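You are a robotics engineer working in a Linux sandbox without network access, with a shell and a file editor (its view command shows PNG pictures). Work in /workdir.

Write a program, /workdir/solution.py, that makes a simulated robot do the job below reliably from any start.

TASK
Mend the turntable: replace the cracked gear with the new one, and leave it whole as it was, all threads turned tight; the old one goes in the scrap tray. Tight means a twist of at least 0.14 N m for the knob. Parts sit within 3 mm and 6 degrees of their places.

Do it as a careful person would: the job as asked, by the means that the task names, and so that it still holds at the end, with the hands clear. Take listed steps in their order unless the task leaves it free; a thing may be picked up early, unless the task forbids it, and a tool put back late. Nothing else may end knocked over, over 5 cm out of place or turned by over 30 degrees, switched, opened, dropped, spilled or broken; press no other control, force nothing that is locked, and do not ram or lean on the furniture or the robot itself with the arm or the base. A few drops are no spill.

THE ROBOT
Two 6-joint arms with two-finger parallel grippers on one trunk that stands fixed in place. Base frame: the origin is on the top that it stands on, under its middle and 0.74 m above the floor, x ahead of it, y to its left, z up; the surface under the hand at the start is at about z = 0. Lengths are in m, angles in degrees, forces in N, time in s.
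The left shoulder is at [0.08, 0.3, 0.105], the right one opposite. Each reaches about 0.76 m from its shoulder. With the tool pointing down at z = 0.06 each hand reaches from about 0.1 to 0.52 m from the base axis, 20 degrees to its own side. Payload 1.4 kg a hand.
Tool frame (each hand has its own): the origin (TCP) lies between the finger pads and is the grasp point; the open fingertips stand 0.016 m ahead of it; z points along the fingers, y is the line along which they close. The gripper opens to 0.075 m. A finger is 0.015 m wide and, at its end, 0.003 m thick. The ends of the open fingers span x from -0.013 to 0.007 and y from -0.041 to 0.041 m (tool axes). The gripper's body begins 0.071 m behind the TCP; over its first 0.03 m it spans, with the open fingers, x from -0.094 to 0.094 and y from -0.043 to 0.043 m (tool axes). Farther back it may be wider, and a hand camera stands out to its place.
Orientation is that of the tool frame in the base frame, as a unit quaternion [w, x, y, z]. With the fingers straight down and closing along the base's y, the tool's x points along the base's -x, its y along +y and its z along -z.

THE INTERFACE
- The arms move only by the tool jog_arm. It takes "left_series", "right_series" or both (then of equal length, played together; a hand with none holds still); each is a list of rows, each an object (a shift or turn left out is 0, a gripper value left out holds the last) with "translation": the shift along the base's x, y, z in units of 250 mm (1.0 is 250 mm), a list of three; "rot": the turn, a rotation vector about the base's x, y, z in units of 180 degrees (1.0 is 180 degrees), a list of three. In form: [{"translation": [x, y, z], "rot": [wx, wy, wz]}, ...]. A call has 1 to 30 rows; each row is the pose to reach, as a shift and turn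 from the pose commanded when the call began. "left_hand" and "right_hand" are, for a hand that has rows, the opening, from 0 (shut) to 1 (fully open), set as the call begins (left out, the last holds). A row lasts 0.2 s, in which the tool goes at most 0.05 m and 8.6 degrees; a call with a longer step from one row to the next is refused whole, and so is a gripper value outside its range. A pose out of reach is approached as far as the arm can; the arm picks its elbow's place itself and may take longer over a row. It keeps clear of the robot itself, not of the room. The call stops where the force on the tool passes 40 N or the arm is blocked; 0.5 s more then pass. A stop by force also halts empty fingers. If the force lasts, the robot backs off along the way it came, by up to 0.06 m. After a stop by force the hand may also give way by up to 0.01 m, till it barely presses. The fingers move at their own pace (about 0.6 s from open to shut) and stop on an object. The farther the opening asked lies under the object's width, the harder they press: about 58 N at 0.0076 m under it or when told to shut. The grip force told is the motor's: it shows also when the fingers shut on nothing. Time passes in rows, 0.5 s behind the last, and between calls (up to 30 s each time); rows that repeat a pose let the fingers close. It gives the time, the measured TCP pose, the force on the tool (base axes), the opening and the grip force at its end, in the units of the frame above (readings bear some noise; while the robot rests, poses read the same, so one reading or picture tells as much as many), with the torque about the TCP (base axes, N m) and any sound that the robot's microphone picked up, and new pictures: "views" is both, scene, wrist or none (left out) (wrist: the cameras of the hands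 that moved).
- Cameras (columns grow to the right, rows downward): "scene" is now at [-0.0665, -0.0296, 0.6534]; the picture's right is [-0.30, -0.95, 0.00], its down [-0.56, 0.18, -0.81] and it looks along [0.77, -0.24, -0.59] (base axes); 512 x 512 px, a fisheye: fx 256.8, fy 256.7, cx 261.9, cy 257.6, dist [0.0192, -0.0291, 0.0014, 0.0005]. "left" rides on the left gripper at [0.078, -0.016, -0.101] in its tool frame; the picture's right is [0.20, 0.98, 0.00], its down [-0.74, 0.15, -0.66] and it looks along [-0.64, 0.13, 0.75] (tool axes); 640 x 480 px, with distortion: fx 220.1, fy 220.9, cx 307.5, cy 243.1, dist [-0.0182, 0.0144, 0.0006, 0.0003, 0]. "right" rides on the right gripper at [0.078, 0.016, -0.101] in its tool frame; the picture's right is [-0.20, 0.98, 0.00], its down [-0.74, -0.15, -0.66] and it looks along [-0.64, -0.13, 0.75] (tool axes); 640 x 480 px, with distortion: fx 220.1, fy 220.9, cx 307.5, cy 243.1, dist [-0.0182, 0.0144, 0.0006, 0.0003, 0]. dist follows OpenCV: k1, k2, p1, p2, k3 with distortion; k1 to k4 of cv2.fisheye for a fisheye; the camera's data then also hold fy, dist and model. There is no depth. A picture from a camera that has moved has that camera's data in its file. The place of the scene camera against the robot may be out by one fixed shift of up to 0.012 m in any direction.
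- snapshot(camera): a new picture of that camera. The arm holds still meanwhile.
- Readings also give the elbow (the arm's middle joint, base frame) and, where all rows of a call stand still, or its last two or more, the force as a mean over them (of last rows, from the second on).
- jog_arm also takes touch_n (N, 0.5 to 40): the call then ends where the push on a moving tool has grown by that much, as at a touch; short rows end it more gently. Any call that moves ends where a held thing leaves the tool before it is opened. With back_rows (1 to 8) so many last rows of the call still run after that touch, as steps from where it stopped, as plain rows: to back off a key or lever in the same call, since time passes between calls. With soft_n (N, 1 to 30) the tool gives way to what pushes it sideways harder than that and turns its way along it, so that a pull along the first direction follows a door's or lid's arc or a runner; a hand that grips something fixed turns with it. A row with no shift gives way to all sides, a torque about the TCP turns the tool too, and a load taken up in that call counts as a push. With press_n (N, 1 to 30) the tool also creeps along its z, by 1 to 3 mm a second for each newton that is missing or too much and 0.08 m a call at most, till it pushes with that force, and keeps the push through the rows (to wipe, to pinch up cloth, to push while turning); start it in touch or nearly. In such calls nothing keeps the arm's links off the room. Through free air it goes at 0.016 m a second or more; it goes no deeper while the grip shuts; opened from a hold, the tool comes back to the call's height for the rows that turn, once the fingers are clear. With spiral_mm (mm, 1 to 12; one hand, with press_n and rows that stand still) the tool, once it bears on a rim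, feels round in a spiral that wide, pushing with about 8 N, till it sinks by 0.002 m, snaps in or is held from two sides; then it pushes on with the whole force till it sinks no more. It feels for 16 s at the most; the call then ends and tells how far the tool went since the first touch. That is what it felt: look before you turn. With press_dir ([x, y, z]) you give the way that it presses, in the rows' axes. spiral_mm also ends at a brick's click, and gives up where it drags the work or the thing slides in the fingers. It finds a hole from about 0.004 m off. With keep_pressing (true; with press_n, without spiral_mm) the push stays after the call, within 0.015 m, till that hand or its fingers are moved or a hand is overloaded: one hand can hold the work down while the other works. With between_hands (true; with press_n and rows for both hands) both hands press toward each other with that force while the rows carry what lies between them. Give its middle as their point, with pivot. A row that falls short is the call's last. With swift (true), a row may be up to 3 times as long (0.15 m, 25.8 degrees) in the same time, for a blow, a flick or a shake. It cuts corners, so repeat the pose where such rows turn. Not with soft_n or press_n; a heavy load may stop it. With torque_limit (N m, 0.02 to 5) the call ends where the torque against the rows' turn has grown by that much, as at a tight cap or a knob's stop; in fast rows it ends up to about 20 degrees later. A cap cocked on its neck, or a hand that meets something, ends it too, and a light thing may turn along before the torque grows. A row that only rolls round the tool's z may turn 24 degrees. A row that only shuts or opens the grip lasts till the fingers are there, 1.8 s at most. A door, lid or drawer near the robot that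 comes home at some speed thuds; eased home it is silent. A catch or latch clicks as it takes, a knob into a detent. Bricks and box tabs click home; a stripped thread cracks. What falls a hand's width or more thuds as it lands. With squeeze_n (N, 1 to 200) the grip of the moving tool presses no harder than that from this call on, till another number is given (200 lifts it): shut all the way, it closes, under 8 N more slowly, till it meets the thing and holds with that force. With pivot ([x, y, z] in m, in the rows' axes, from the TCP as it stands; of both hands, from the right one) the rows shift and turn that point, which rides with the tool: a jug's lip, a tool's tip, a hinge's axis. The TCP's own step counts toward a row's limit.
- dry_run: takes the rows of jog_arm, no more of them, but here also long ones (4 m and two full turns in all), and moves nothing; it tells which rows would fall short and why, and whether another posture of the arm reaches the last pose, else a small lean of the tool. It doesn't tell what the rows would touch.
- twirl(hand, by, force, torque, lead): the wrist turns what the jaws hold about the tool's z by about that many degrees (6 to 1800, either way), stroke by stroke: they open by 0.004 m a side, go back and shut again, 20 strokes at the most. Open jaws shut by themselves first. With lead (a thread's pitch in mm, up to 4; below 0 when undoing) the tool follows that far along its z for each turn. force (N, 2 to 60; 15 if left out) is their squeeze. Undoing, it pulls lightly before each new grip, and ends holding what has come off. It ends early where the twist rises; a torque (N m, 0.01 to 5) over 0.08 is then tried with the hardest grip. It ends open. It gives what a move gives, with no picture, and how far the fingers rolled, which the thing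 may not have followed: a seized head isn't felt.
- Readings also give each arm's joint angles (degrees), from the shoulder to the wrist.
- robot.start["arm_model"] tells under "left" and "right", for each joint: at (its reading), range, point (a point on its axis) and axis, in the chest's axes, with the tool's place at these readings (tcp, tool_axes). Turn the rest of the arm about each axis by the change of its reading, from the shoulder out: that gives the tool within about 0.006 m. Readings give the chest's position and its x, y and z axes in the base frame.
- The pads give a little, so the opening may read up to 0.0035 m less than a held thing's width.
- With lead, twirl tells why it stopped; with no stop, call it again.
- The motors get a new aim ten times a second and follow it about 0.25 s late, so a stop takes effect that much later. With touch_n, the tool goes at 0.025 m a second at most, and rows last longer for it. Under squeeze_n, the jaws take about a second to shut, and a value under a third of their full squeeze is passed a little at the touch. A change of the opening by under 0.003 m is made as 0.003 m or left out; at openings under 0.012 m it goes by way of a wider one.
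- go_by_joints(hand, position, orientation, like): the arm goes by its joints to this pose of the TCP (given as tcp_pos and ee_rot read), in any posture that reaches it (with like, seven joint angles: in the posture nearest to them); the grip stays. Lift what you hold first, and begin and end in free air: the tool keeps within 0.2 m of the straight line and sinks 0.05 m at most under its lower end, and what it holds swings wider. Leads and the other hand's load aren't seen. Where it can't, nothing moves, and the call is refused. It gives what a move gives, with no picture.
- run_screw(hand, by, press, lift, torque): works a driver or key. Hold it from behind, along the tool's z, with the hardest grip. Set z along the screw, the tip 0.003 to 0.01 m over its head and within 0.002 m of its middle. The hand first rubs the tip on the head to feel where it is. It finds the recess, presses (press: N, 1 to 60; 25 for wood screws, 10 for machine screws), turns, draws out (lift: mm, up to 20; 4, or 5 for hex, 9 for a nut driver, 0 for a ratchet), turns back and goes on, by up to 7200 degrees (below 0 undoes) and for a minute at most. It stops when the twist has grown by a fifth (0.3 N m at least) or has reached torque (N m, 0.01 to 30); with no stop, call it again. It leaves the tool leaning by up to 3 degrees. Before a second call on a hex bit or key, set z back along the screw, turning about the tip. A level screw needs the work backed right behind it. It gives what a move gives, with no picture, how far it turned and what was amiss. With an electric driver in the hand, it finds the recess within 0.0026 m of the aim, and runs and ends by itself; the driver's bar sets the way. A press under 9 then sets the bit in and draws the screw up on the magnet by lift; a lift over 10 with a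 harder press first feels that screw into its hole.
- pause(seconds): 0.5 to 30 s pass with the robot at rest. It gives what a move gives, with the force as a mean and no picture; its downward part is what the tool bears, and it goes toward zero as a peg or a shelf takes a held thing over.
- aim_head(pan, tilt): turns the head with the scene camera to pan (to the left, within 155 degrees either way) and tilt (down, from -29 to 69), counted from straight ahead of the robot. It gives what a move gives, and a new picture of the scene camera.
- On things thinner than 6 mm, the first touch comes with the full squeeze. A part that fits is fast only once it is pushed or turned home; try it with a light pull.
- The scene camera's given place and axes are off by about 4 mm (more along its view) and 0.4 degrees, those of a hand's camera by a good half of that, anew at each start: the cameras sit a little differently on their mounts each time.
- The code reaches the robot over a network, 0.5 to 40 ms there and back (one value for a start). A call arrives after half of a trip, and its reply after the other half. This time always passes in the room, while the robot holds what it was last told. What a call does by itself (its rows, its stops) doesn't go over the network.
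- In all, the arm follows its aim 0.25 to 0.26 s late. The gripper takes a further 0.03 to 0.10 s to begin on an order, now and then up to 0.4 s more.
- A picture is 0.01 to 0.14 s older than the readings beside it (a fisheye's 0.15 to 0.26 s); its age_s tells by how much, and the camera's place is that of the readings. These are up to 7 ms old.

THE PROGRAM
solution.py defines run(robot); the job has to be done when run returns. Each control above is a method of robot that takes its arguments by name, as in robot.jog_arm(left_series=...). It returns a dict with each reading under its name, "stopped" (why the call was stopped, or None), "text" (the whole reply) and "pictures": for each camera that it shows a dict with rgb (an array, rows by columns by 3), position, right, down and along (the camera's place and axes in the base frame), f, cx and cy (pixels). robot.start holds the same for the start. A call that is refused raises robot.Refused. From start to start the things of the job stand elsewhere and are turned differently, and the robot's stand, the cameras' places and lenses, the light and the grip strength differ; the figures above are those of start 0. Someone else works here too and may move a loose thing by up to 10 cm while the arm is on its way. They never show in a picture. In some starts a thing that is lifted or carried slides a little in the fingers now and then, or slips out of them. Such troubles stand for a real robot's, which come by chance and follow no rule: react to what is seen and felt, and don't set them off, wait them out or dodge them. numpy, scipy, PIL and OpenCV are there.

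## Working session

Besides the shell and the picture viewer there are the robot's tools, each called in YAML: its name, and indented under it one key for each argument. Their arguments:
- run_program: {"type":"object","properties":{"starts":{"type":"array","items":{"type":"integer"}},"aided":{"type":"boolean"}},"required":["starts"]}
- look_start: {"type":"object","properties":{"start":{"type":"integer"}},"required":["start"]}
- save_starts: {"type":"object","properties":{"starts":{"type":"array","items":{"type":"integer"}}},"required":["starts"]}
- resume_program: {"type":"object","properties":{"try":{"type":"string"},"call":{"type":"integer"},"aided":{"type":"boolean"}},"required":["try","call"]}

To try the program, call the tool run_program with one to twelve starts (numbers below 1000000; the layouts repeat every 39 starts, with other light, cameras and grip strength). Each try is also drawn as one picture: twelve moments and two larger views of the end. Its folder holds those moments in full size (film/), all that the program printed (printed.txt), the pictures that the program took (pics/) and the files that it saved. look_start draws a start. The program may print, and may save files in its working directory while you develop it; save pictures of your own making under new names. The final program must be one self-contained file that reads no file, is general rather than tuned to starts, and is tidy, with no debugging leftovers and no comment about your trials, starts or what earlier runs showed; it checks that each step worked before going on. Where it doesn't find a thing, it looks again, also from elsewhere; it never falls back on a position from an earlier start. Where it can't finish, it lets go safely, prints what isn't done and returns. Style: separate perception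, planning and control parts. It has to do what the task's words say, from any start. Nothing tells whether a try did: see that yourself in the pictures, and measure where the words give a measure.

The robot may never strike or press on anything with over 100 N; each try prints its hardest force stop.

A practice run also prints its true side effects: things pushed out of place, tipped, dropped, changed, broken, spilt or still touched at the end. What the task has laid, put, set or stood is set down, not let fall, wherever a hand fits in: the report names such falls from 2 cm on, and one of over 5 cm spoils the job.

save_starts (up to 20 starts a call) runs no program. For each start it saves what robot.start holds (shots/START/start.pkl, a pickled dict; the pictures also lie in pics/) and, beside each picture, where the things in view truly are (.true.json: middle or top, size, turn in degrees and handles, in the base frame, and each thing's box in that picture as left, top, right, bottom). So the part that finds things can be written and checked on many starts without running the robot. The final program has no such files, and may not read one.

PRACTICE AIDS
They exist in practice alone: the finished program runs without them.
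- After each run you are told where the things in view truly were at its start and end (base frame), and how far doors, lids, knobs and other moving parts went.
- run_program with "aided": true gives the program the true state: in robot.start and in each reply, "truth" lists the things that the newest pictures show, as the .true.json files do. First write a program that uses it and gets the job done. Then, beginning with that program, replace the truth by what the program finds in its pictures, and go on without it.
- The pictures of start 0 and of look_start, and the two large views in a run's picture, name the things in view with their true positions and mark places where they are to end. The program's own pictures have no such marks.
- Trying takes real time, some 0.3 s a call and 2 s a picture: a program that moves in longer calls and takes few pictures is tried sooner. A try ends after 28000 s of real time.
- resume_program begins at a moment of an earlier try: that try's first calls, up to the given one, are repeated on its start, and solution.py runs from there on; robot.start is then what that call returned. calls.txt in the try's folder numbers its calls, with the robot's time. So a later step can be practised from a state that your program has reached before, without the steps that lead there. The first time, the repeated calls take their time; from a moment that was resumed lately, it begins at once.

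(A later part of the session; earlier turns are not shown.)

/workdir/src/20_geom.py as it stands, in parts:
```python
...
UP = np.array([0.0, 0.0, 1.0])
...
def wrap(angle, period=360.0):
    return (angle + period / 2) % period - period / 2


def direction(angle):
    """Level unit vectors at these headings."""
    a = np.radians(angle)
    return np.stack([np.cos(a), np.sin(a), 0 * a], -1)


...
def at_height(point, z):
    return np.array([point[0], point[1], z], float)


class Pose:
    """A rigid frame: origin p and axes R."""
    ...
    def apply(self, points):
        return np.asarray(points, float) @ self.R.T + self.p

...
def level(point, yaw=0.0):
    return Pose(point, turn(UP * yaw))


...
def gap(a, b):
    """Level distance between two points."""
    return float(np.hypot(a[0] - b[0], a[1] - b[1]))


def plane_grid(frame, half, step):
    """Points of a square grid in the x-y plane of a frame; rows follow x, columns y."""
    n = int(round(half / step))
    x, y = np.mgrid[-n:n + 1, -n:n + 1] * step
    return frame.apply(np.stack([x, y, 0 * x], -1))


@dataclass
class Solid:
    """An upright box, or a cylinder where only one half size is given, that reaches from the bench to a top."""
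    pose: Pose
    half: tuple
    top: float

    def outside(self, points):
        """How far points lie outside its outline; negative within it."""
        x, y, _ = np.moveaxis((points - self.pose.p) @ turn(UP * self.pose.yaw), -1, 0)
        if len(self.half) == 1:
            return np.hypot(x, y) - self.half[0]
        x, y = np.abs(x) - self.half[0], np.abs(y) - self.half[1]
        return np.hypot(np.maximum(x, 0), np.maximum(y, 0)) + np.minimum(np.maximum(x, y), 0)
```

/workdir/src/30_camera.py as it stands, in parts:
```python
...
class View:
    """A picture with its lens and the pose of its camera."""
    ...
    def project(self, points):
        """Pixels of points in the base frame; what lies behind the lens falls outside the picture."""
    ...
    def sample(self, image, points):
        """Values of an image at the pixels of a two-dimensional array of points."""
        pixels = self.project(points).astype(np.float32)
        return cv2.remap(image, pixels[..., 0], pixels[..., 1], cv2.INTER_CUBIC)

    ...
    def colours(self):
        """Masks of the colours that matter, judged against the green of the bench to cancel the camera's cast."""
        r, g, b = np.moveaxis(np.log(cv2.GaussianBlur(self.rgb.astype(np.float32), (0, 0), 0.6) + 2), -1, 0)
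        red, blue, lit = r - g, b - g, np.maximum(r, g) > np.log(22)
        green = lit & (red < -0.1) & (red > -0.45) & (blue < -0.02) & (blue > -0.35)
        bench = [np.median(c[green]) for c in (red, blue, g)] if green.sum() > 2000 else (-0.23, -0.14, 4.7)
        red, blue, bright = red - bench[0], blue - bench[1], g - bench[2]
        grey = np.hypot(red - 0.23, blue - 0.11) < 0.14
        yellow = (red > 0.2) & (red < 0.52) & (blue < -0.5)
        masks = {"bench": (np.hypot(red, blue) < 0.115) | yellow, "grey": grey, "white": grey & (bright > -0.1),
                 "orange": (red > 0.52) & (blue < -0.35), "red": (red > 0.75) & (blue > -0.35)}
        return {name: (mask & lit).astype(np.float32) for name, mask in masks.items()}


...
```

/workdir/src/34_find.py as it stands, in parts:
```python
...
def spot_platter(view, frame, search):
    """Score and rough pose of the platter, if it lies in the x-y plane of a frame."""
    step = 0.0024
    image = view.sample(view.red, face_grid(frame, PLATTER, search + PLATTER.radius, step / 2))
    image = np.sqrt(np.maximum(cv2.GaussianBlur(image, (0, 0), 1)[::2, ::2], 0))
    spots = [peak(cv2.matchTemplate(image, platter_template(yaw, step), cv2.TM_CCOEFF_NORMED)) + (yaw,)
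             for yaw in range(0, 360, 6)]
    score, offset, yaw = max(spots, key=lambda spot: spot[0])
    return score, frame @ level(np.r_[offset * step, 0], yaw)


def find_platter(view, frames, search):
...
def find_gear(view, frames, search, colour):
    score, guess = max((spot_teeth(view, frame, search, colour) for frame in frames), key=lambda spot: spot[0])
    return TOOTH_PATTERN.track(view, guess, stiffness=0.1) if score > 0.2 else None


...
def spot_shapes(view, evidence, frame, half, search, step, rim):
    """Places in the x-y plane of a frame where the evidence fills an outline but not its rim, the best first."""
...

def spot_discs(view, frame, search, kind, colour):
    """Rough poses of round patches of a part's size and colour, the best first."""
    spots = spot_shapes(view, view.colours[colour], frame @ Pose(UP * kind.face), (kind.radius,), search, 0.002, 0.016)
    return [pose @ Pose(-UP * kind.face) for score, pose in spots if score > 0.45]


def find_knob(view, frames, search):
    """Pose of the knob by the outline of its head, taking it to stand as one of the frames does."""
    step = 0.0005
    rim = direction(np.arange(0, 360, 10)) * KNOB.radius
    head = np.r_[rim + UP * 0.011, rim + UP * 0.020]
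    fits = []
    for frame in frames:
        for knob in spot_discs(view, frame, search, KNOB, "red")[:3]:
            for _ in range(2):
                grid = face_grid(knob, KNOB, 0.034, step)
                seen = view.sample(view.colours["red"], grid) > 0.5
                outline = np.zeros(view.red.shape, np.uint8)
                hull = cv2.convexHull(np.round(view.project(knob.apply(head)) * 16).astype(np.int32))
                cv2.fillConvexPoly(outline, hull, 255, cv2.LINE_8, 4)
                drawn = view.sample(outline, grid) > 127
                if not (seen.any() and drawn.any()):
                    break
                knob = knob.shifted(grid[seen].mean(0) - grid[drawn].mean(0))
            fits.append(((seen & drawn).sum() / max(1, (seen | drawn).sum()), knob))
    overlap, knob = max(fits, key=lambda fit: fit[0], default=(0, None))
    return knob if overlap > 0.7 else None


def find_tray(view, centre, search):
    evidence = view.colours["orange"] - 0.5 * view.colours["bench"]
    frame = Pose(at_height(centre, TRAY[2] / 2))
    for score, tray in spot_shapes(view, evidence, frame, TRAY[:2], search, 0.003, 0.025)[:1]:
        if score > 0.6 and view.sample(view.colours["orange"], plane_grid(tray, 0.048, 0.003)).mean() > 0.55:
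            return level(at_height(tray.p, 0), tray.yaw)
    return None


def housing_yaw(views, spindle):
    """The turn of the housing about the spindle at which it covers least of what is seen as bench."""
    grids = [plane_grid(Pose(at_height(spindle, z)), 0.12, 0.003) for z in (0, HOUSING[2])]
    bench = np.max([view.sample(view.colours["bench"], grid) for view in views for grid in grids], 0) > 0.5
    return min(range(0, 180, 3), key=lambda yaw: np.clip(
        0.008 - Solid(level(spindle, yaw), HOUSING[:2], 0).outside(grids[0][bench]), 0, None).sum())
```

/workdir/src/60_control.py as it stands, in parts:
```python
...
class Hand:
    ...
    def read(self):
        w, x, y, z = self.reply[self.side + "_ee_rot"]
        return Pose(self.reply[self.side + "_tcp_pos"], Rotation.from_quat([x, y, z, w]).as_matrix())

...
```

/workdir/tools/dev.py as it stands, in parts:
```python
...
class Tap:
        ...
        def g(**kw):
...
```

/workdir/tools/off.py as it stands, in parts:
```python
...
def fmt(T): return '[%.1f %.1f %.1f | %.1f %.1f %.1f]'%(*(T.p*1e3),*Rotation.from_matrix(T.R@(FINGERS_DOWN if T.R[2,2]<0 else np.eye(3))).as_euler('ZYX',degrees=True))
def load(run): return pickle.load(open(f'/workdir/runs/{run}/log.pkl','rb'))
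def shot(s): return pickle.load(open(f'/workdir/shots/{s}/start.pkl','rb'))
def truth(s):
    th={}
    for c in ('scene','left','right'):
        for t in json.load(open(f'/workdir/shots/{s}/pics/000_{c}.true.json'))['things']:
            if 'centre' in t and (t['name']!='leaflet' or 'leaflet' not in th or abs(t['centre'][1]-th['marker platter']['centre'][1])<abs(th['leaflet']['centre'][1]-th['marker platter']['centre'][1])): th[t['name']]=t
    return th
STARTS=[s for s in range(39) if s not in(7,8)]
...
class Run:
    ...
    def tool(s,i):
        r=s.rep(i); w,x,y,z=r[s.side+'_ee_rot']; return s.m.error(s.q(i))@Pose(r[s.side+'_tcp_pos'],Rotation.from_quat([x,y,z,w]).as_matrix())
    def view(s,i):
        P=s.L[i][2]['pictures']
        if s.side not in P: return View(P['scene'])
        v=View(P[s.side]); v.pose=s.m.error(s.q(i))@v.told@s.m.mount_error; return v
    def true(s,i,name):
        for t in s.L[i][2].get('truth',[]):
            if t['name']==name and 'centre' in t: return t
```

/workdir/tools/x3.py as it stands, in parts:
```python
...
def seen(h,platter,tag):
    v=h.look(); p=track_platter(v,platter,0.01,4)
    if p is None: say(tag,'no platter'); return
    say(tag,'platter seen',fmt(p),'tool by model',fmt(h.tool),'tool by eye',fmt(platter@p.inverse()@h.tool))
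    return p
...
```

View /workdir/view/a.png

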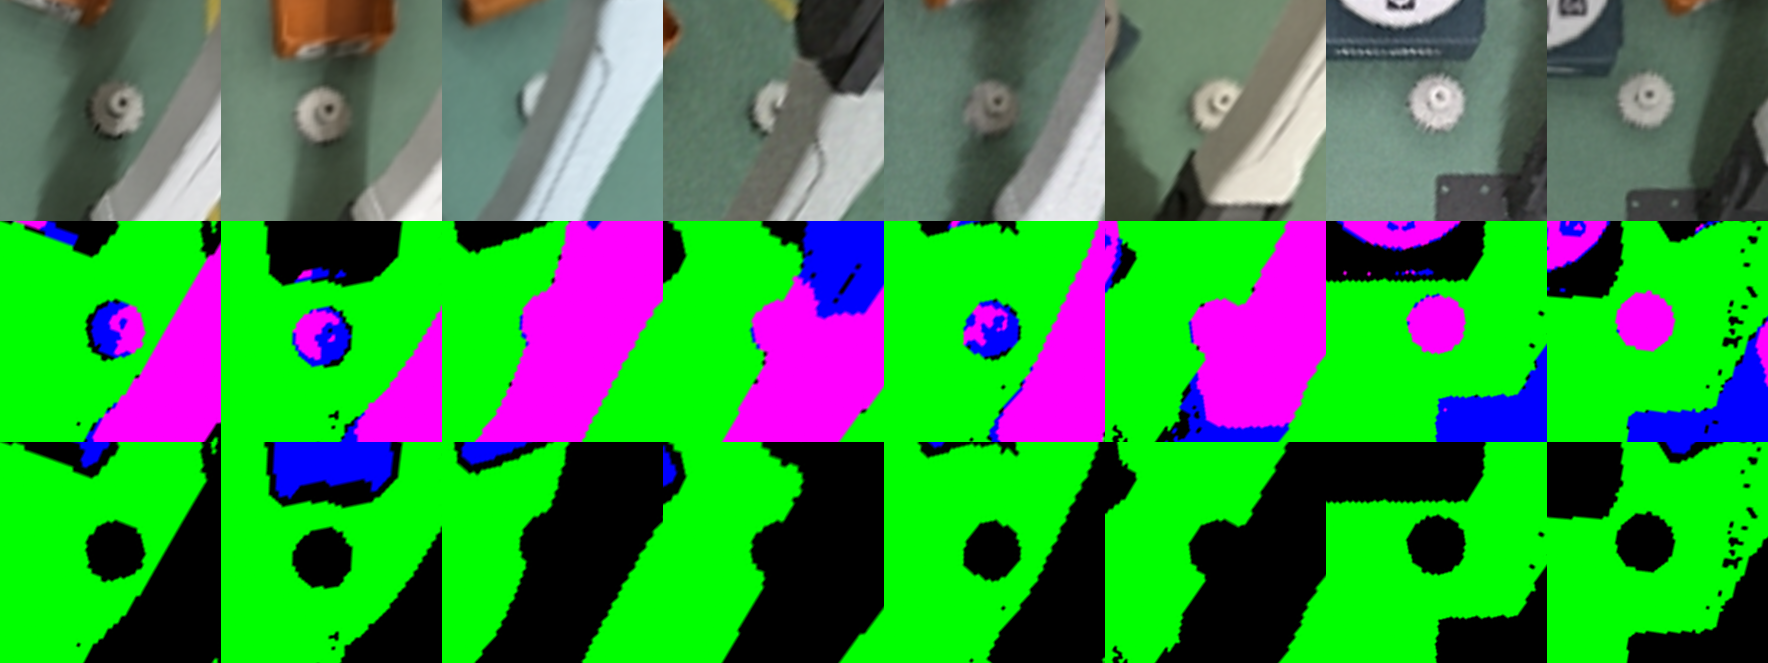

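```bash
cd /workdir; python3 - <<'E'
s=open('/workdir/src/30_camera.py').read()
s=s.replace('''        grey = np.hypot(red - 0.23, blue - 0.11) < 0.14
        yellow = (red > 0.2) & (red < 0.52) & (blue < -0.5)
        masks = {"bench": (np.hypot(red, blue) < 0.115) | yellow, "grey": grey, "white": grey & (bright > -0.1),
                 "orange": (red > 0.52) & (blue < -0.35), "red": (red > 0.75) & (blue > -0.35)}
        return {name: (mask & lit).astype(np.float32) for name, mask in masks.items()}
''','''        green, paint = np.hypot(red, blue) < 0.115, (red > 0.2) & (red < 0.52) & (blue < -0.5)
        masks = {"bench": green | paint, "white": (np.hypot(red - 0.25, blue - 0.11) < 0.18) & ~green & (bright > -0.7),
                 "orange": (red > 0.52) & (blue < -0.35), "red": (red > 0.75) & (blue > -0.35)}
        return {name: (mask & lit).astype(np.float32) for name, mask in masks.items()}

    def silhouette(self, points):
        """Mask of the pixels that a convex body through these points covers."""
        mask = np.zeros(self.red.shape, np.uint8)
        hull = cv2.convexHull(np.round(self.project(points) * 16).astype(np.int32))
        return cv2.fillConvexPoly(mask, hull, 1, cv2.LINE_8, 4).astype(np.float32)
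''')
open('/workdir/src/30_camera.py','w').write(s)

s=open('/workdir/src/34_find.py').read()
s=s.replace('''    image = np.sqrt(np.maximum(cv2.GaussianBlur(image, (0, 0), 1)[::2, ::2], 0))
''','''    image = np.sqrt(np.maximum(cv2.GaussianBlur(image, (0, 0), 1)[::2, ::2], 0))
    image[::2] += 0.5    # keeps the correlation defined where the picture is blank
''')
s=s.replace('''    spots = spot_shapes(view, view.colours[colour], frame @ Pose(UP * kind.face), (kind.radius,), search, 0.002, 0.016)
    return [pose @ Pose(-UP * kind.face) for score, pose in spots if score > 0.45]
''','''    evidence = view.colours[colour] - 0.5 * view.colours["bench"]
    spots = spot_shapes(view, evidence, frame @ Pose(UP * kind.face), (kind.radius,), search, 0.002, 0.016)
    return [pose @ Pose(-UP * kind.face) for score, pose in spots if score > least]
''').replace("def spot_discs(view, frame, search, kind, colour):","def spot_discs(view, frame, search, kind, colour, least):")
s=s.replace('''KNOB, "red")[:3]''','''KNOB, "red", 0.5)[:3]''')
s=s.replace('''                outline = np.zeros(view.red.shape, np.uint8)
                hull = cv2.convexHull(np.round(view.project(knob.apply(head)) * 16).astype(np.int32))
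                cv2.fillConvexPoly(outline, hull, 255, cv2.LINE_8, 4)
                drawn = view.sample(outline, grid) > 127
''','''                drawn = view.sample(view.silhouette(knob.apply(head)), grid) > 0.5
''')
s=s.replace('''    rim = direction(np.arange(0, 360, 10)) * KNOB.radius
    head = np.r_[rim + UP * 0.011, rim + UP * 0.020]
''','''    head = cylinder(KNOB.radius, 0.011, 0.020)
''')
a=s.index("def find_tray"); b=s.index("def housing_yaw")
s=s[:a]+'''def find_tray(view, centre, search, hidden=None):
    """Pose of the scrap tray; hidden holds the points of a part that may hang in front of it."""
    shown = 1 if hidden is None else 1 - view.silhouette(hidden)
    orange, bench = view.colours["orange"] * shown, view.colours["bench"]
    frame = Pose(at_height(centre, TRAY[2] / 2))
    for score, tray in spot_shapes(view, orange - 0.5 * bench, frame, TRAY[:2], search, 0.003, 0.025)[:1]:
        inside = plane_grid(tray, 0.045, 0.003)
        if score > 0.5 and view.sample(orange, inside).mean() > 0.25 and view.sample(bench, inside).mean() < 0.1:
            return level(at_height(tray.p, 0), tray.yaw)
    return None


'''+s[b:]
s+='''

@dataclass
class Part:
    """A loose part, with the pose at which it was last seen."""
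    name: str
    kind: Kind
    colour: str
    pose: Pose = None

    def spot(self, view, centre, search):
        """Rough poses at which a wide view may show it on the bench."""
        if self.kind is not PLATTER:
            return spot_discs(view, Pose(centre), search, self.kind, self.colour, 0.9)
        score, platter = spot_platter(view, Pose(centre), search)
        return [platter] if score > 0.45 else []

    def find(self, view, frames, search):
        """Its pose in a close view, near one of these frames, or None."""
        if self.kind is PLATTER:
            return find_platter(view, frames, search)
        if self.kind is KNOB:
            return find_knob(view, frames, search)
        return find_gear(view, frames, search, self.colour)
'''
open('/workdir/src/34_find.py','w').write(s)

s=open('/workdir/src/20_geom.py').read()
s=s.replace('''@dataclass
class Solid:''','''def cylinder(radius, *heights):
    """Points round the z axis at these heights."""
    return np.concatenate([direction(np.arange(0, 360, 10)) * radius + UP * z for z in heights])


@dataclass
class Solid:''')
open('/workdir/src/20_geom.py','w').write(s)
E
cat > /tmp/f.py <<'E'
exec(open('/workdir/tools/off.py').read())
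import time
for s in STARTS:
    t=truth(s); v=View(shot(s)['pictures']['scene']); t0=time.time()
    sc,p=spot_platter(v,Pose([0.3,0,PLATTER.seat]),0.55); P=np.array(t['marker platter']['centre'])
    out='%2d plat %.2f e%3.0f yaw %4.0f'%(s,sc,gap(p.p,P)*1e3,wrap(p.yaw-t['marker platter']['yaw']-90))
    foot=np.array([0.06,0.3 if P[1]>0.1 else -0.3,0])
    out+=' hous %3.0f'%wrap(housing_yaw([v],p.p)-t['marker platter']['yaw']-90,180)
    tr=find_tray(v,foot,0.55)
    out+=' tray '+('None' if tr is None else ('e%3.0f'%(gap(tr.p,t['scrap tray']['centre'])*1e3) if 'scrap tray' in t else fmt(tr)))
    G=spot_discs(v,Pose(foot),0.55,GEAR,'white',0.9); e=[gap(g.p,t['new gear']['centre'])*1e3 for g in G]
    out+=' gear %s'%([int(x) for x in e[:4]]); out+=' knob %s'%[g.p[:2].round(2).tolist() for g in spot_discs(v,Pose(foot),0.55,KNOB,'red',0.9)]
    print(out)
R=Run('011_start0'); print(fmt(R.platter))
for i in (69,72,74,76,78,179,182,184,191,195,201,203,205,207,211,213,225):
    t=R.true(i,'knob'); c=np.array(t['centre'])-UP*.0105; k=find_knob(R.view(i),[Pose(c)],0.03); print(i,c,k and fmt(k),fmt(R.tool(i)))
for i in (110,114,116,119,122):
    k=find_tray(R.view(i),[0.4,-0.3],0.12,R.tool(i).apply(cylinder(0.03,0.028,0.016)) if i<117 else None); print(i,k and fmt(k))
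for i in (3,5,7,9,11,69,89,92,97,158,166,225):
    t=R.true(i,'marker platter'); c=np.array(t['centre'])-UP*.0105; sc,k=spot_platter(R.view(i),Pose(c+[0.02,0.01,0]),0.1); p=find_platter(R.view(i),[Pose(c+[0.02,0.01,0])],0.1); print(i,c,t['yaw']+90,'%.2f'%sc,fmt(k),p and fmt(p))
E
python3 /tmp/f.py
```

```text
 0 plat 0.72 e  5 yaw    0 hous   0 tray e 18 gear [6, 605] knob [[0.34, -0.12]]
 1 plat 0.74 e  8 yaw    0 hous   0 tray e 18 gear [6, 464, 84] knob [[0.34, -0.12]]
 2 plat 0.63 e  4 yaw    3 hous   3 tray e 10 gear [212] knob [[0.33, -0.17]]
 3 plat 0.73 e  9 yaw    0 hous   0 tray e  7 gear [10, 543, 222, 579] knob [[0.33, -0.11], [0.27, -0.59]]
 4 plat 0.75 e  3 yaw    0 hous   0 tray e 10 gear [1, 751, 447, 335] knob [[0.28, -0.12], [0.32, -0.61], [0.22, -0.61]]
 5 plat 0.73 e 12 yaw    0 hous   0 tray e 20 gear [9, 573, 568] knob [[0.36, -0.11]]
 6 plat 0.64 e  3 yaw   -3 hous   0 tray e  8 gear [5, 270] knob [[0.32, -0.18]]
 9 plat 0.75 e  3 yaw    0 hous   0 tray e  1 gear [6, 644, 484, 164] knob [[0.34, -0.12]]
10 plat 0.62 e  2 yaw    3 hous   3 tray e 10 gear [2, 272] knob [[0.33, -0.18]]
11 plat 0.59 e 10 yaw    3 hous   3 tray e 16 gear [284] knob [[0.33, -0.17]]
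12 plat 0.68 e  4 yaw    0 hous   0 tray e 13 gear [1, 424] knob [[0.34, -0.12]]
13 plat 0.65 e  8 yaw    0 hous   3 tray e 13 gear [6, 105, 482] knob [[0.37, -0.11], [0.34, 0.47], [0.27, -0.04]]
14 plat 0.71 e  2 yaw    0 hous   0 tray e  9 gear [0, 398, 730, 602] knob [[0.37, -0.61], [0.34, -0.11]]
15 plat 0.75 e 10 yaw    0 hous   0 tray e 13 gear [9, 344, 650, 154] knob [[0.38, -0.62], [0.35, -0.12]]
16 plat 0.59 e  8 yaw   -3 hous   0 tray e 14 gear [9, 306] knob [[0.33, -0.18]]
17 plat 0.74 e 10 yaw    0 hous   0 tray e 25 gear [6] knob [[0.38, -0.67], [0.36, -0.17]]
18 plat 0.77 e  3 yaw    0 hous   0 tray e  6 gear [3, 748, 87, 373] knob [[0.32, -0.61], [0.29, -0.11], [0.22, -0.6], [0.55, -0.09]]
19 plat 0.72 e 16 yaw    0 hous   0 tray e 26 gear [12, 536] knob [[0.39, -0.63], [0.36, -0.12], [0.28, -0.61], [0.61, 0.16]]
20 plat 0.62 e  5 yaw   -3 hous   3 tray e 11 gear [371] knob [[0.32, -0.18]]
21 plat 0.72 e  4 yaw    0 hous   0 tray e 12 gear [3, 585, 537, 227] knob [[0.38, -0.61], [0.35, -0.11]]
22 plat 0.63 e  8 yaw    3 hous   3 tray e 19 gear [10, 259, 291] knob [[0.34, -0.18]]
23 plat 0.70 e  9 yaw    0 hous   0 tray e 13 gear [5, 426] knob [[0.35, -0.12]]
24 plat 0.70 e  7 yaw    0 hous   0 tray e 13 gear [6, 646, 489, 204] knob [[0.34, -0.11]]
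25 plat 0.64 e  4 yaw   -3 hous   3 tray e  3 gear [5, 351] knob [[0.33, -0.18]]
26 plat 0.59 e  4 yaw    3 hous   3 tray e 15 gear [4, 281] knob [[0.34, -0.19]]
27 plat 0.72 e 13 yaw    0 hous   0 tray e 16 gear [8, 702, 572] knob [[0.38, -0.61], [0.36, -0.1]]
28 plat 0.70 e 11 yaw    0 hous   0 tray e 18 gear [8, 408, 120] knob [[0.34, -0.13]]
29 plat 0.56 e 15 yaw    3 hous   3 tray e 23 gear [15, 281] knob [[0.35, -0.18]]
30 plat 0.60 e  5 yaw    0 hous -81 tray [402.0 165.0 0.0 | 70.0 0.0 0.0] gear [1, 469, 196, 433] knob [[0.37, -0.12], [0.34, 0.46], [0.27, -0.11]]
31 plat 0.69 e  2 yaw    3 hous   0 tray e  4 gear [3, 102] knob [[0.25, -0.1]]
32 plat 0.61 e 11 yaw    0 hous -84 tray e 17 gear [8, 467, 507, 81] knob [[0.38, -0.11], [0.27, -0.1], [0.35, 0.47], [0.27, -0.03]]
33 plat 0.74 e  7 yaw    0 hous   0 tray e 15 gear [6, 612] knob [[0.38, -0.61], [0.34, -0.1], [0.28, -0.61]]
34 plat 0.64 e  4 yaw    3 hous   6 tray e  2 gear [1, 354] knob [[0.33, -0.18]]
35 plat 0.62 e  3 yaw    3 hous   3 tray e 11 gear [206] knob [[0.34, -0.18]]
36 plat 0.75 e  4 yaw    0 hous   0 tray e 11 gear [2, 384, 747] knob [[0.35, -0.12]]
37 plat 0.62 e  5 yaw   -3 hous   3 tray e 11 gear [4, 296] knob [[0.33, -0.18]]
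38 plat 0.71 e 17 yaw    0 hous   0 tray e 24 gear [16, 658, 471, 114] knob [[0.35, -0.1]]
[281.8 -100.7 66.0 | -1.0 0.0 0.0]
69 [ 0.28   -0.096   0.1105] [284.4 -97.3 110.5 | 0.0 0.0 0.0] [285.2 -98.2 134.6 | 132.2 0.6 0.4]
72 [ 0.146  -0.153   0.0155] [147.9 -151.9 15.5 | 0.0 0.0 0.0] [147.6 -152.5 38.9 | 25.0 0.1 0.2]
74 [ 0.146  -0.153   0.0005] [147.8 -151.5 0.5 | 0.0 0.0 0.0] [148.0 -151.9 23.5 | 24.8 0.3 0.2]
76 [ 0.146  -0.153   0.0005] [147.5 -150.3 0.5 | 0.0 0.0 0.0] [148.4 -151.3 22.8 | 24.8 0.2 0.4]
78 [ 0.146  -0.153   0.0005] [148.1 -151.9 0.5 | 0.0 0.0 0.0] [152.6 -147.3 57.9 | 24.6 -0.3 0.5]
179 [ 0.146  -0.153   0.0005] None [283.9 -100.0 133.7 | 43.0 -0.2 -0.6]
182 [ 0.146  -0.153   0.0005] [147.8 -151.5 0.5 | 0.0 0.0 0.0] [148.1 -151.4 130.0 | 25.6 0.0 -0.0]
184 [ 0.146  -0.153   0.0005] [148.4 -150.3 0.5 | 0.0 0.0 0.0] [142.4 -156.5 58.9 | 25.1 0.5 -0.1]
191 [ 0.146  -0.153   0.0005] [147.9 -150.8 0.5 | 0.0 0.0 0.0] [146.8 -152.7 22.3 | 25.0 -0.0 0.1]
195 [ 0.273  -0.097   0.1145] [279.8 -99.3 114.5 | 0.0 0.0 0.0] [281.1 -101.3 136.3 | 132.3 0.1 -0.0]
201 [ 0.275  -0.097   0.0985] [280.9 -97.8 98.5 | 0.0 0.0 0.0] [282.3 -100.3 121.2 | 132.8 -0.3 -0.2]
203 [ 0.274  -0.098   0.0955] [280.7 -99.3 95.5 | 0.0 0.0 0.0] [282.1 -101.3 117.5 | 132.8 -0.2 -0.1]
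205 [ 0.273  -0.104   0.0955] [276.7 -103.7 95.5 | 0.0 0.0 0.0] [276.8 -103.9 116.4 | -45.7 0.4 -0.5]
207 [ 0.269  -0.107   0.0925] [271.8 -106.3 92.5 | 0.0 0.0 0.0] [277.4 -103.0 116.2 | -46.7 0.5 -0.3]
211 [ 0.277  -0.1     0.0915] [281.0 -100.9 91.5 | 0.0 0.0 0.0] [281.1 -100.9 116.4 | -45.6 0.5 0.8]
213 [ 0.277  -0.1     0.0915] [281.5 -100.7 91.5 | 0.0 0.0 0.0] [280.8 -101.3 114.9 | -46.9 0.6 0.5]
225 [ 0.277  -0.1     0.0905] [281.1 -100.4 90.5 | 0.0 0.0 0.0] [283.0 -102.6 113.3 | -46.8 -0.1 0.3]
110 [421.0 -294.0 0.0 | 160.0 0.0 0.0]
114 [412.0 -297.0 0.0 | 70.0 0.0 0.0]
116 [409.0 -297.0 0.0 | 70.0 0.0 0.0]
119 [409.0 -300.0 0.0 | 70.0 0.0 0.0]
122 [412.0 -291.0 0.0 | 160.0 0.0 0.0]
3 [ 0.277  -0.1     0.0665] 0.0 0.78 [281.3 -101.4 66.5 | 0.0 0.0 0.0] [281.7 -101.4 66.1 | -1.0 -0.0 -0.1]
5 [ 0.277  -0.1     0.0665] 0.0 0.70 [281.6 -100.4 66.5 | 0.0 0.0 0.0] [281.6 -100.4 66.5 | -0.8 0.0 0.1]
7 [ 0.277  -0.1     0.0665] 0.0 0.52 [283.4 -100.5 66.5 | 0.0 0.0 0.0] [283.0 -100.7 66.0 | -1.3 -0.1 0.1]
9 [ 0.277  -0.1     0.0665] 0.0 0.76 [281.3 -100.9 66.5 | 0.0 0.0 0.0] [281.6 -101.0 65.8 | -1.2 0.1 0.0]
11 [ 0.277  -0.1     0.0665] 0.0 0.74 [280.0 -100.1 66.5 | 0.0 0.0 0.0] [280.4 -99.9 65.8 | -0.7 0.1 0.0]
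69 [ 0.277  -0.1     0.0665] 0.0 0.52 [280.5 -101.3 66.5 | 0.0 0.0 0.0] [280.7 -101.2 66.5 | -0.8 0.1 -0.2]
89 [ 0.28   -0.098   0.1025] 5.0 0.52 [284.3 -99.0 102.5 | 6.0 0.0 0.0] [284.1 -99.4 103.5 | 4.3 -0.1 0.2]
92 [0.142  0.055  0.0145] 39.0 0.45 [149.8 59.7 14.5 | 36.0 0.0 0.0] [148.7 57.7 18.5 | 37.6 0.4 0.1]
97 [0.142  0.053  0.0005] 39.0 0.71 [146.8 56.2 0.5 | 36.0 0.0 0.0] [146.4 54.8 4.1 | 37.8 0.1 0.5]
158 [0.142  0.053  0.0005] 39.0 0.71 [148.8 55.9 0.5 | 36.0 0.0 0.0] [148.3 54.6 3.6 | 37.7 -0.0 0.4]
166 [ 0.285  -0.096   0.1085] 0.0 0.55 [289.2 -96.2 108.5 | 0.0 0.0 0.0] [289.0 -96.6 109.4 | -1.0 -0.4 0.8]
225 [ 0.277  -0.1     0.0605] -1.0 0.60 [281.5 -101.2 60.5 | 0.0 0.0 0.0] [281.7 -101.3 60.2 | -1.8 -0.6 -2.3]
```

```bash
cd /workdir; grep -E "touch_n|press_n|torque_limit" runs/011_start0/dev.txt | cut -c1-420; grep -E "#(1[89]|2[0-4]) " runs/011_start0/dev.txt | cut -c1-200; python3 - <<'E'
import pickle
L=pickle.load(open('/workdir/runs/011_start0/log.pkl','rb'))
print([k for k in L[173][2]]); print(L[173][2]['text'][:1500])
E
```

```text
  #73 jog_arm t=123.1 series=6 touch_n=10 [143.5 -152.2 25.1 | 29.7 1.8 2.1] F [-0.1, 0.9, 7.2] Mz 0.03 w 28.1 58.3
  #93 jog_arm t=143.8 series=6 touch_n=10 [145.1 55.5 27.5 | 80.7 0.8 2.8] F [0.0, 0.6, 1.5] Mz -0.01 w 39.1 57.6 stopped in row 6: TOUCH; aim on line
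  #115 jog_arm t=164.4 series=6 touch_n=10 [403.5 -293.0 29.9 | 5.8 0.1 2.1] F [-0.7, -0.9, 2.3] Mz 0.06 w 20.8 58.2
  #145 jog_arm t=189.3 series=15 touch_n=10 [277.9 -100.5 112.8 | 44.9 0.6 2.4] F [-4.3, -4.1, -2.1] Mz 0.01 w 0.0 44.4 stopped in row 6: TOUCH; aim on line
  #147 jog_arm t=191.0 series=5 press_n=5 [277.6 -99.6 111.8 | 49.4 0.3 2.4] F [-3.7, -2.3, 2.6] Mz -0.06 w 0.0 45.0
  #149 jog_arm t=192.6 series=5 press_n=5 [277.7 -99.4 111.9 | 54.4 0.2 2.4] F [-4.7, -3.1, 1.1] Mz -0.05 w 0.0 44.4
  #151 jog_arm t=194.2 series=5 press_n=5 [278.1 -99.6 111.8 | 59.1 0.0 2.5] F [0.9, 0.0, 4.2] Mz -0.04 w 0.0 44.3
  #171 jog_arm t=214.2 series=10 touch_n=10 [280.7 -100.3 117.5 | 47.5 -0.0 2.4] F [-4.8, -3.8, -2.1] Mz 0.0 w 38.9 58.3 stopped in row 5: TOUCH; aim on line
  #173 jog_arm t=231.6 series=2 press_n=8 spiral_mm=5 [279.4 -101.0 117.5 | 48.2 -0.2 1.5] F [-1.7, -5.1, 0.5] Mz 0.06 w 38.9 57.7 the right tool went since the first touch: [0.0001, -0.0018, 0.0]
  #175 jog_arm t=232.7 series=9 touch_n=10 [279.7 -101.5 117.7 | 48.0 -0.4 1.3] F [-5.0, -4.5, -2.0] Mz 0.0 w 38.9 58.0 stopped in row 2: TOUCH; aim on line
  #202 jog_arm t=257.3 series=4 touch_n=8 [278.5 -95.3 115.8 | 137.6 -2.5 0.6] F [-4.1, -3.4, -2.7] Mz -0.02 w 28.1 57.7 stopped in row 4: TOUCH; aim on line
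  #204 jog_arm t=259.9 series=10 swift=True torque_limit=0.25 [269.3 -101.7 118.5 | -40.9 2.9 -0.5] F [2.8, 2.5, 5.7] Mz 0.04 w 28.1 57.9
  #210 jog_arm t=267.0 series=10 swift=True torque_limit=0.25 [273.6 -98.8 118.3 | -40.7 2.9 0.9] F [1.2, 3.0, 3.9] Mz 0.04 w 28.1 57.9
  #216 jog_arm t=274.1 series=10 swift=True torque_limit=0.25 [274.6 -99.6 115.3 | -40.8 2.4 0.5] F [3.7, 2.3, 1.1] Mz 0.08 w 27.9 58.2
  #222 jog_arm t=281.1 series=10 swift=True torque_limit=0.25 [274.9 -100.2 115.3 | -40.7 2.3 0.4] F [2.6, 2.9, 0.4] Mz 0.08 w 27.9 58.3
  #18 jog_arm t=29.6 series=10 swift=True [274.1 -97.1 113.7 | -41.5 2.8 0.3] F [4.7, 2.9, 2.1] Mz 0.0 w 45.1 0.0
  #19 jog_arm t=30.9 series=1 hand=0.0 [273.8 -97.8 113.8 | -42.1 2.7 0.2] F [0.7, 0.6, 0.4] Mz 0.04 w 28.1 58.5
  #20 jog_arm t=33.5 series=10 swift=True [279.4 -95.5 111.6 | 134.6 -1.5 2.1] F [0.8, 0.3, 1.5] Mz -0.08 w 28.1 57.8
  #21 jog_arm t=34.4 series=1 hand=0.6 [280.2 -93.6 111.2 | 136.9 -1.9 1.8] F [3.0, 4.5, 1.6] Mz -0.05 w 45.1 0.1
  #22 jog_arm t=37.0 series=10 swift=True [274.3 -97.6 114.8 | -41.8 2.7 0.2] F [4.4, 4.2, 1.6] Mz 0.04 w 45.1 0.0
  #23 jog_arm t=38.0 series=1 hand=0.0 [273.4 -98.1 114.5 | -42.4 2.6 0.3] F [5.8, 4.3, 3.3] Mz 0.09 w 28.1 58.0
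  #24 jog_arm t=40.5 series=10 swift=True [279.7 -95.8 111.8 | 134.7 -1.4 1.7] F [-0.5, 1.8, 1.4] Mz -0.08 w 28.1 58.0
['stopped', 'text', 'time', 'left_tcp_pos', 'left_ee_rot', 'left_contact_force', 'left_mean force', 'left_moment', 'left_width', 'left_gripper_force', 'left_joint angles', 'left_elbow', 'right_tcp_pos', 'right_ee_rot', 'right_contact_force', 'right_mean force', 'right_moment', 'right_width', 'right_gripper_force', 'right_joint angles', 'right_elbow', "right joints allow a turn about the tool's z of", 'the right tool went since the first touch', 'chest position', 'chest axes', 'head pan, tilt', 'truth', 'pictures']
time: 231.6
left_tcp_pos: [0.3991, 0.2967, 0.1296]
left_ee_rot: [0.003, -0.004, 1.0, -0.004]
left_contact_force: [-0.1, -0.3, -0.5]
left_mean force: [-0.01, 0.01, 0.01]
left_moment: [0.01, 0.01, -0.05]
left_width: 0.075
left_gripper_force: 0.0
left_joint angles: [0.2, 24.8, 0.0, 73.1, 81.7, 89.6, 0.7]
left_elbow: [0.1908, 0.2989, 0.345]
right_tcp_pos: [0.2794, -0.101, 0.1175]
right_ee_rot: [-0.004, -0.408, 0.913, 0.013]
right_contact_force: [-1.7, -5.1, 0.5]
right_mean force: [0.45, 0.27, 9.13]
right_moment: [0.0, -0.08, 0.06]
right_width: 0.0389
right_gripper_force: 57.7
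right_joint angles: [42.3, 14.9, 0.0, 89.4, 75.7, 88.5, -5.8]
right_elbow: [0.1251, -0.2409, 0.3603]
right joints allow a turn about the tool's z of: [130.0, -120.0]
the right tool went since the first touch: [0.0001, -0.0018, 0.0]
chest position: [-0.0001, -0.0, 0.1051]
chest axes: [[1.0, 0.0, 0.0], [0.0, 1.0, 0.0], [0.0, 0.0, 1.0]]
head pan, tilt: [-17.5, 36.1]
```

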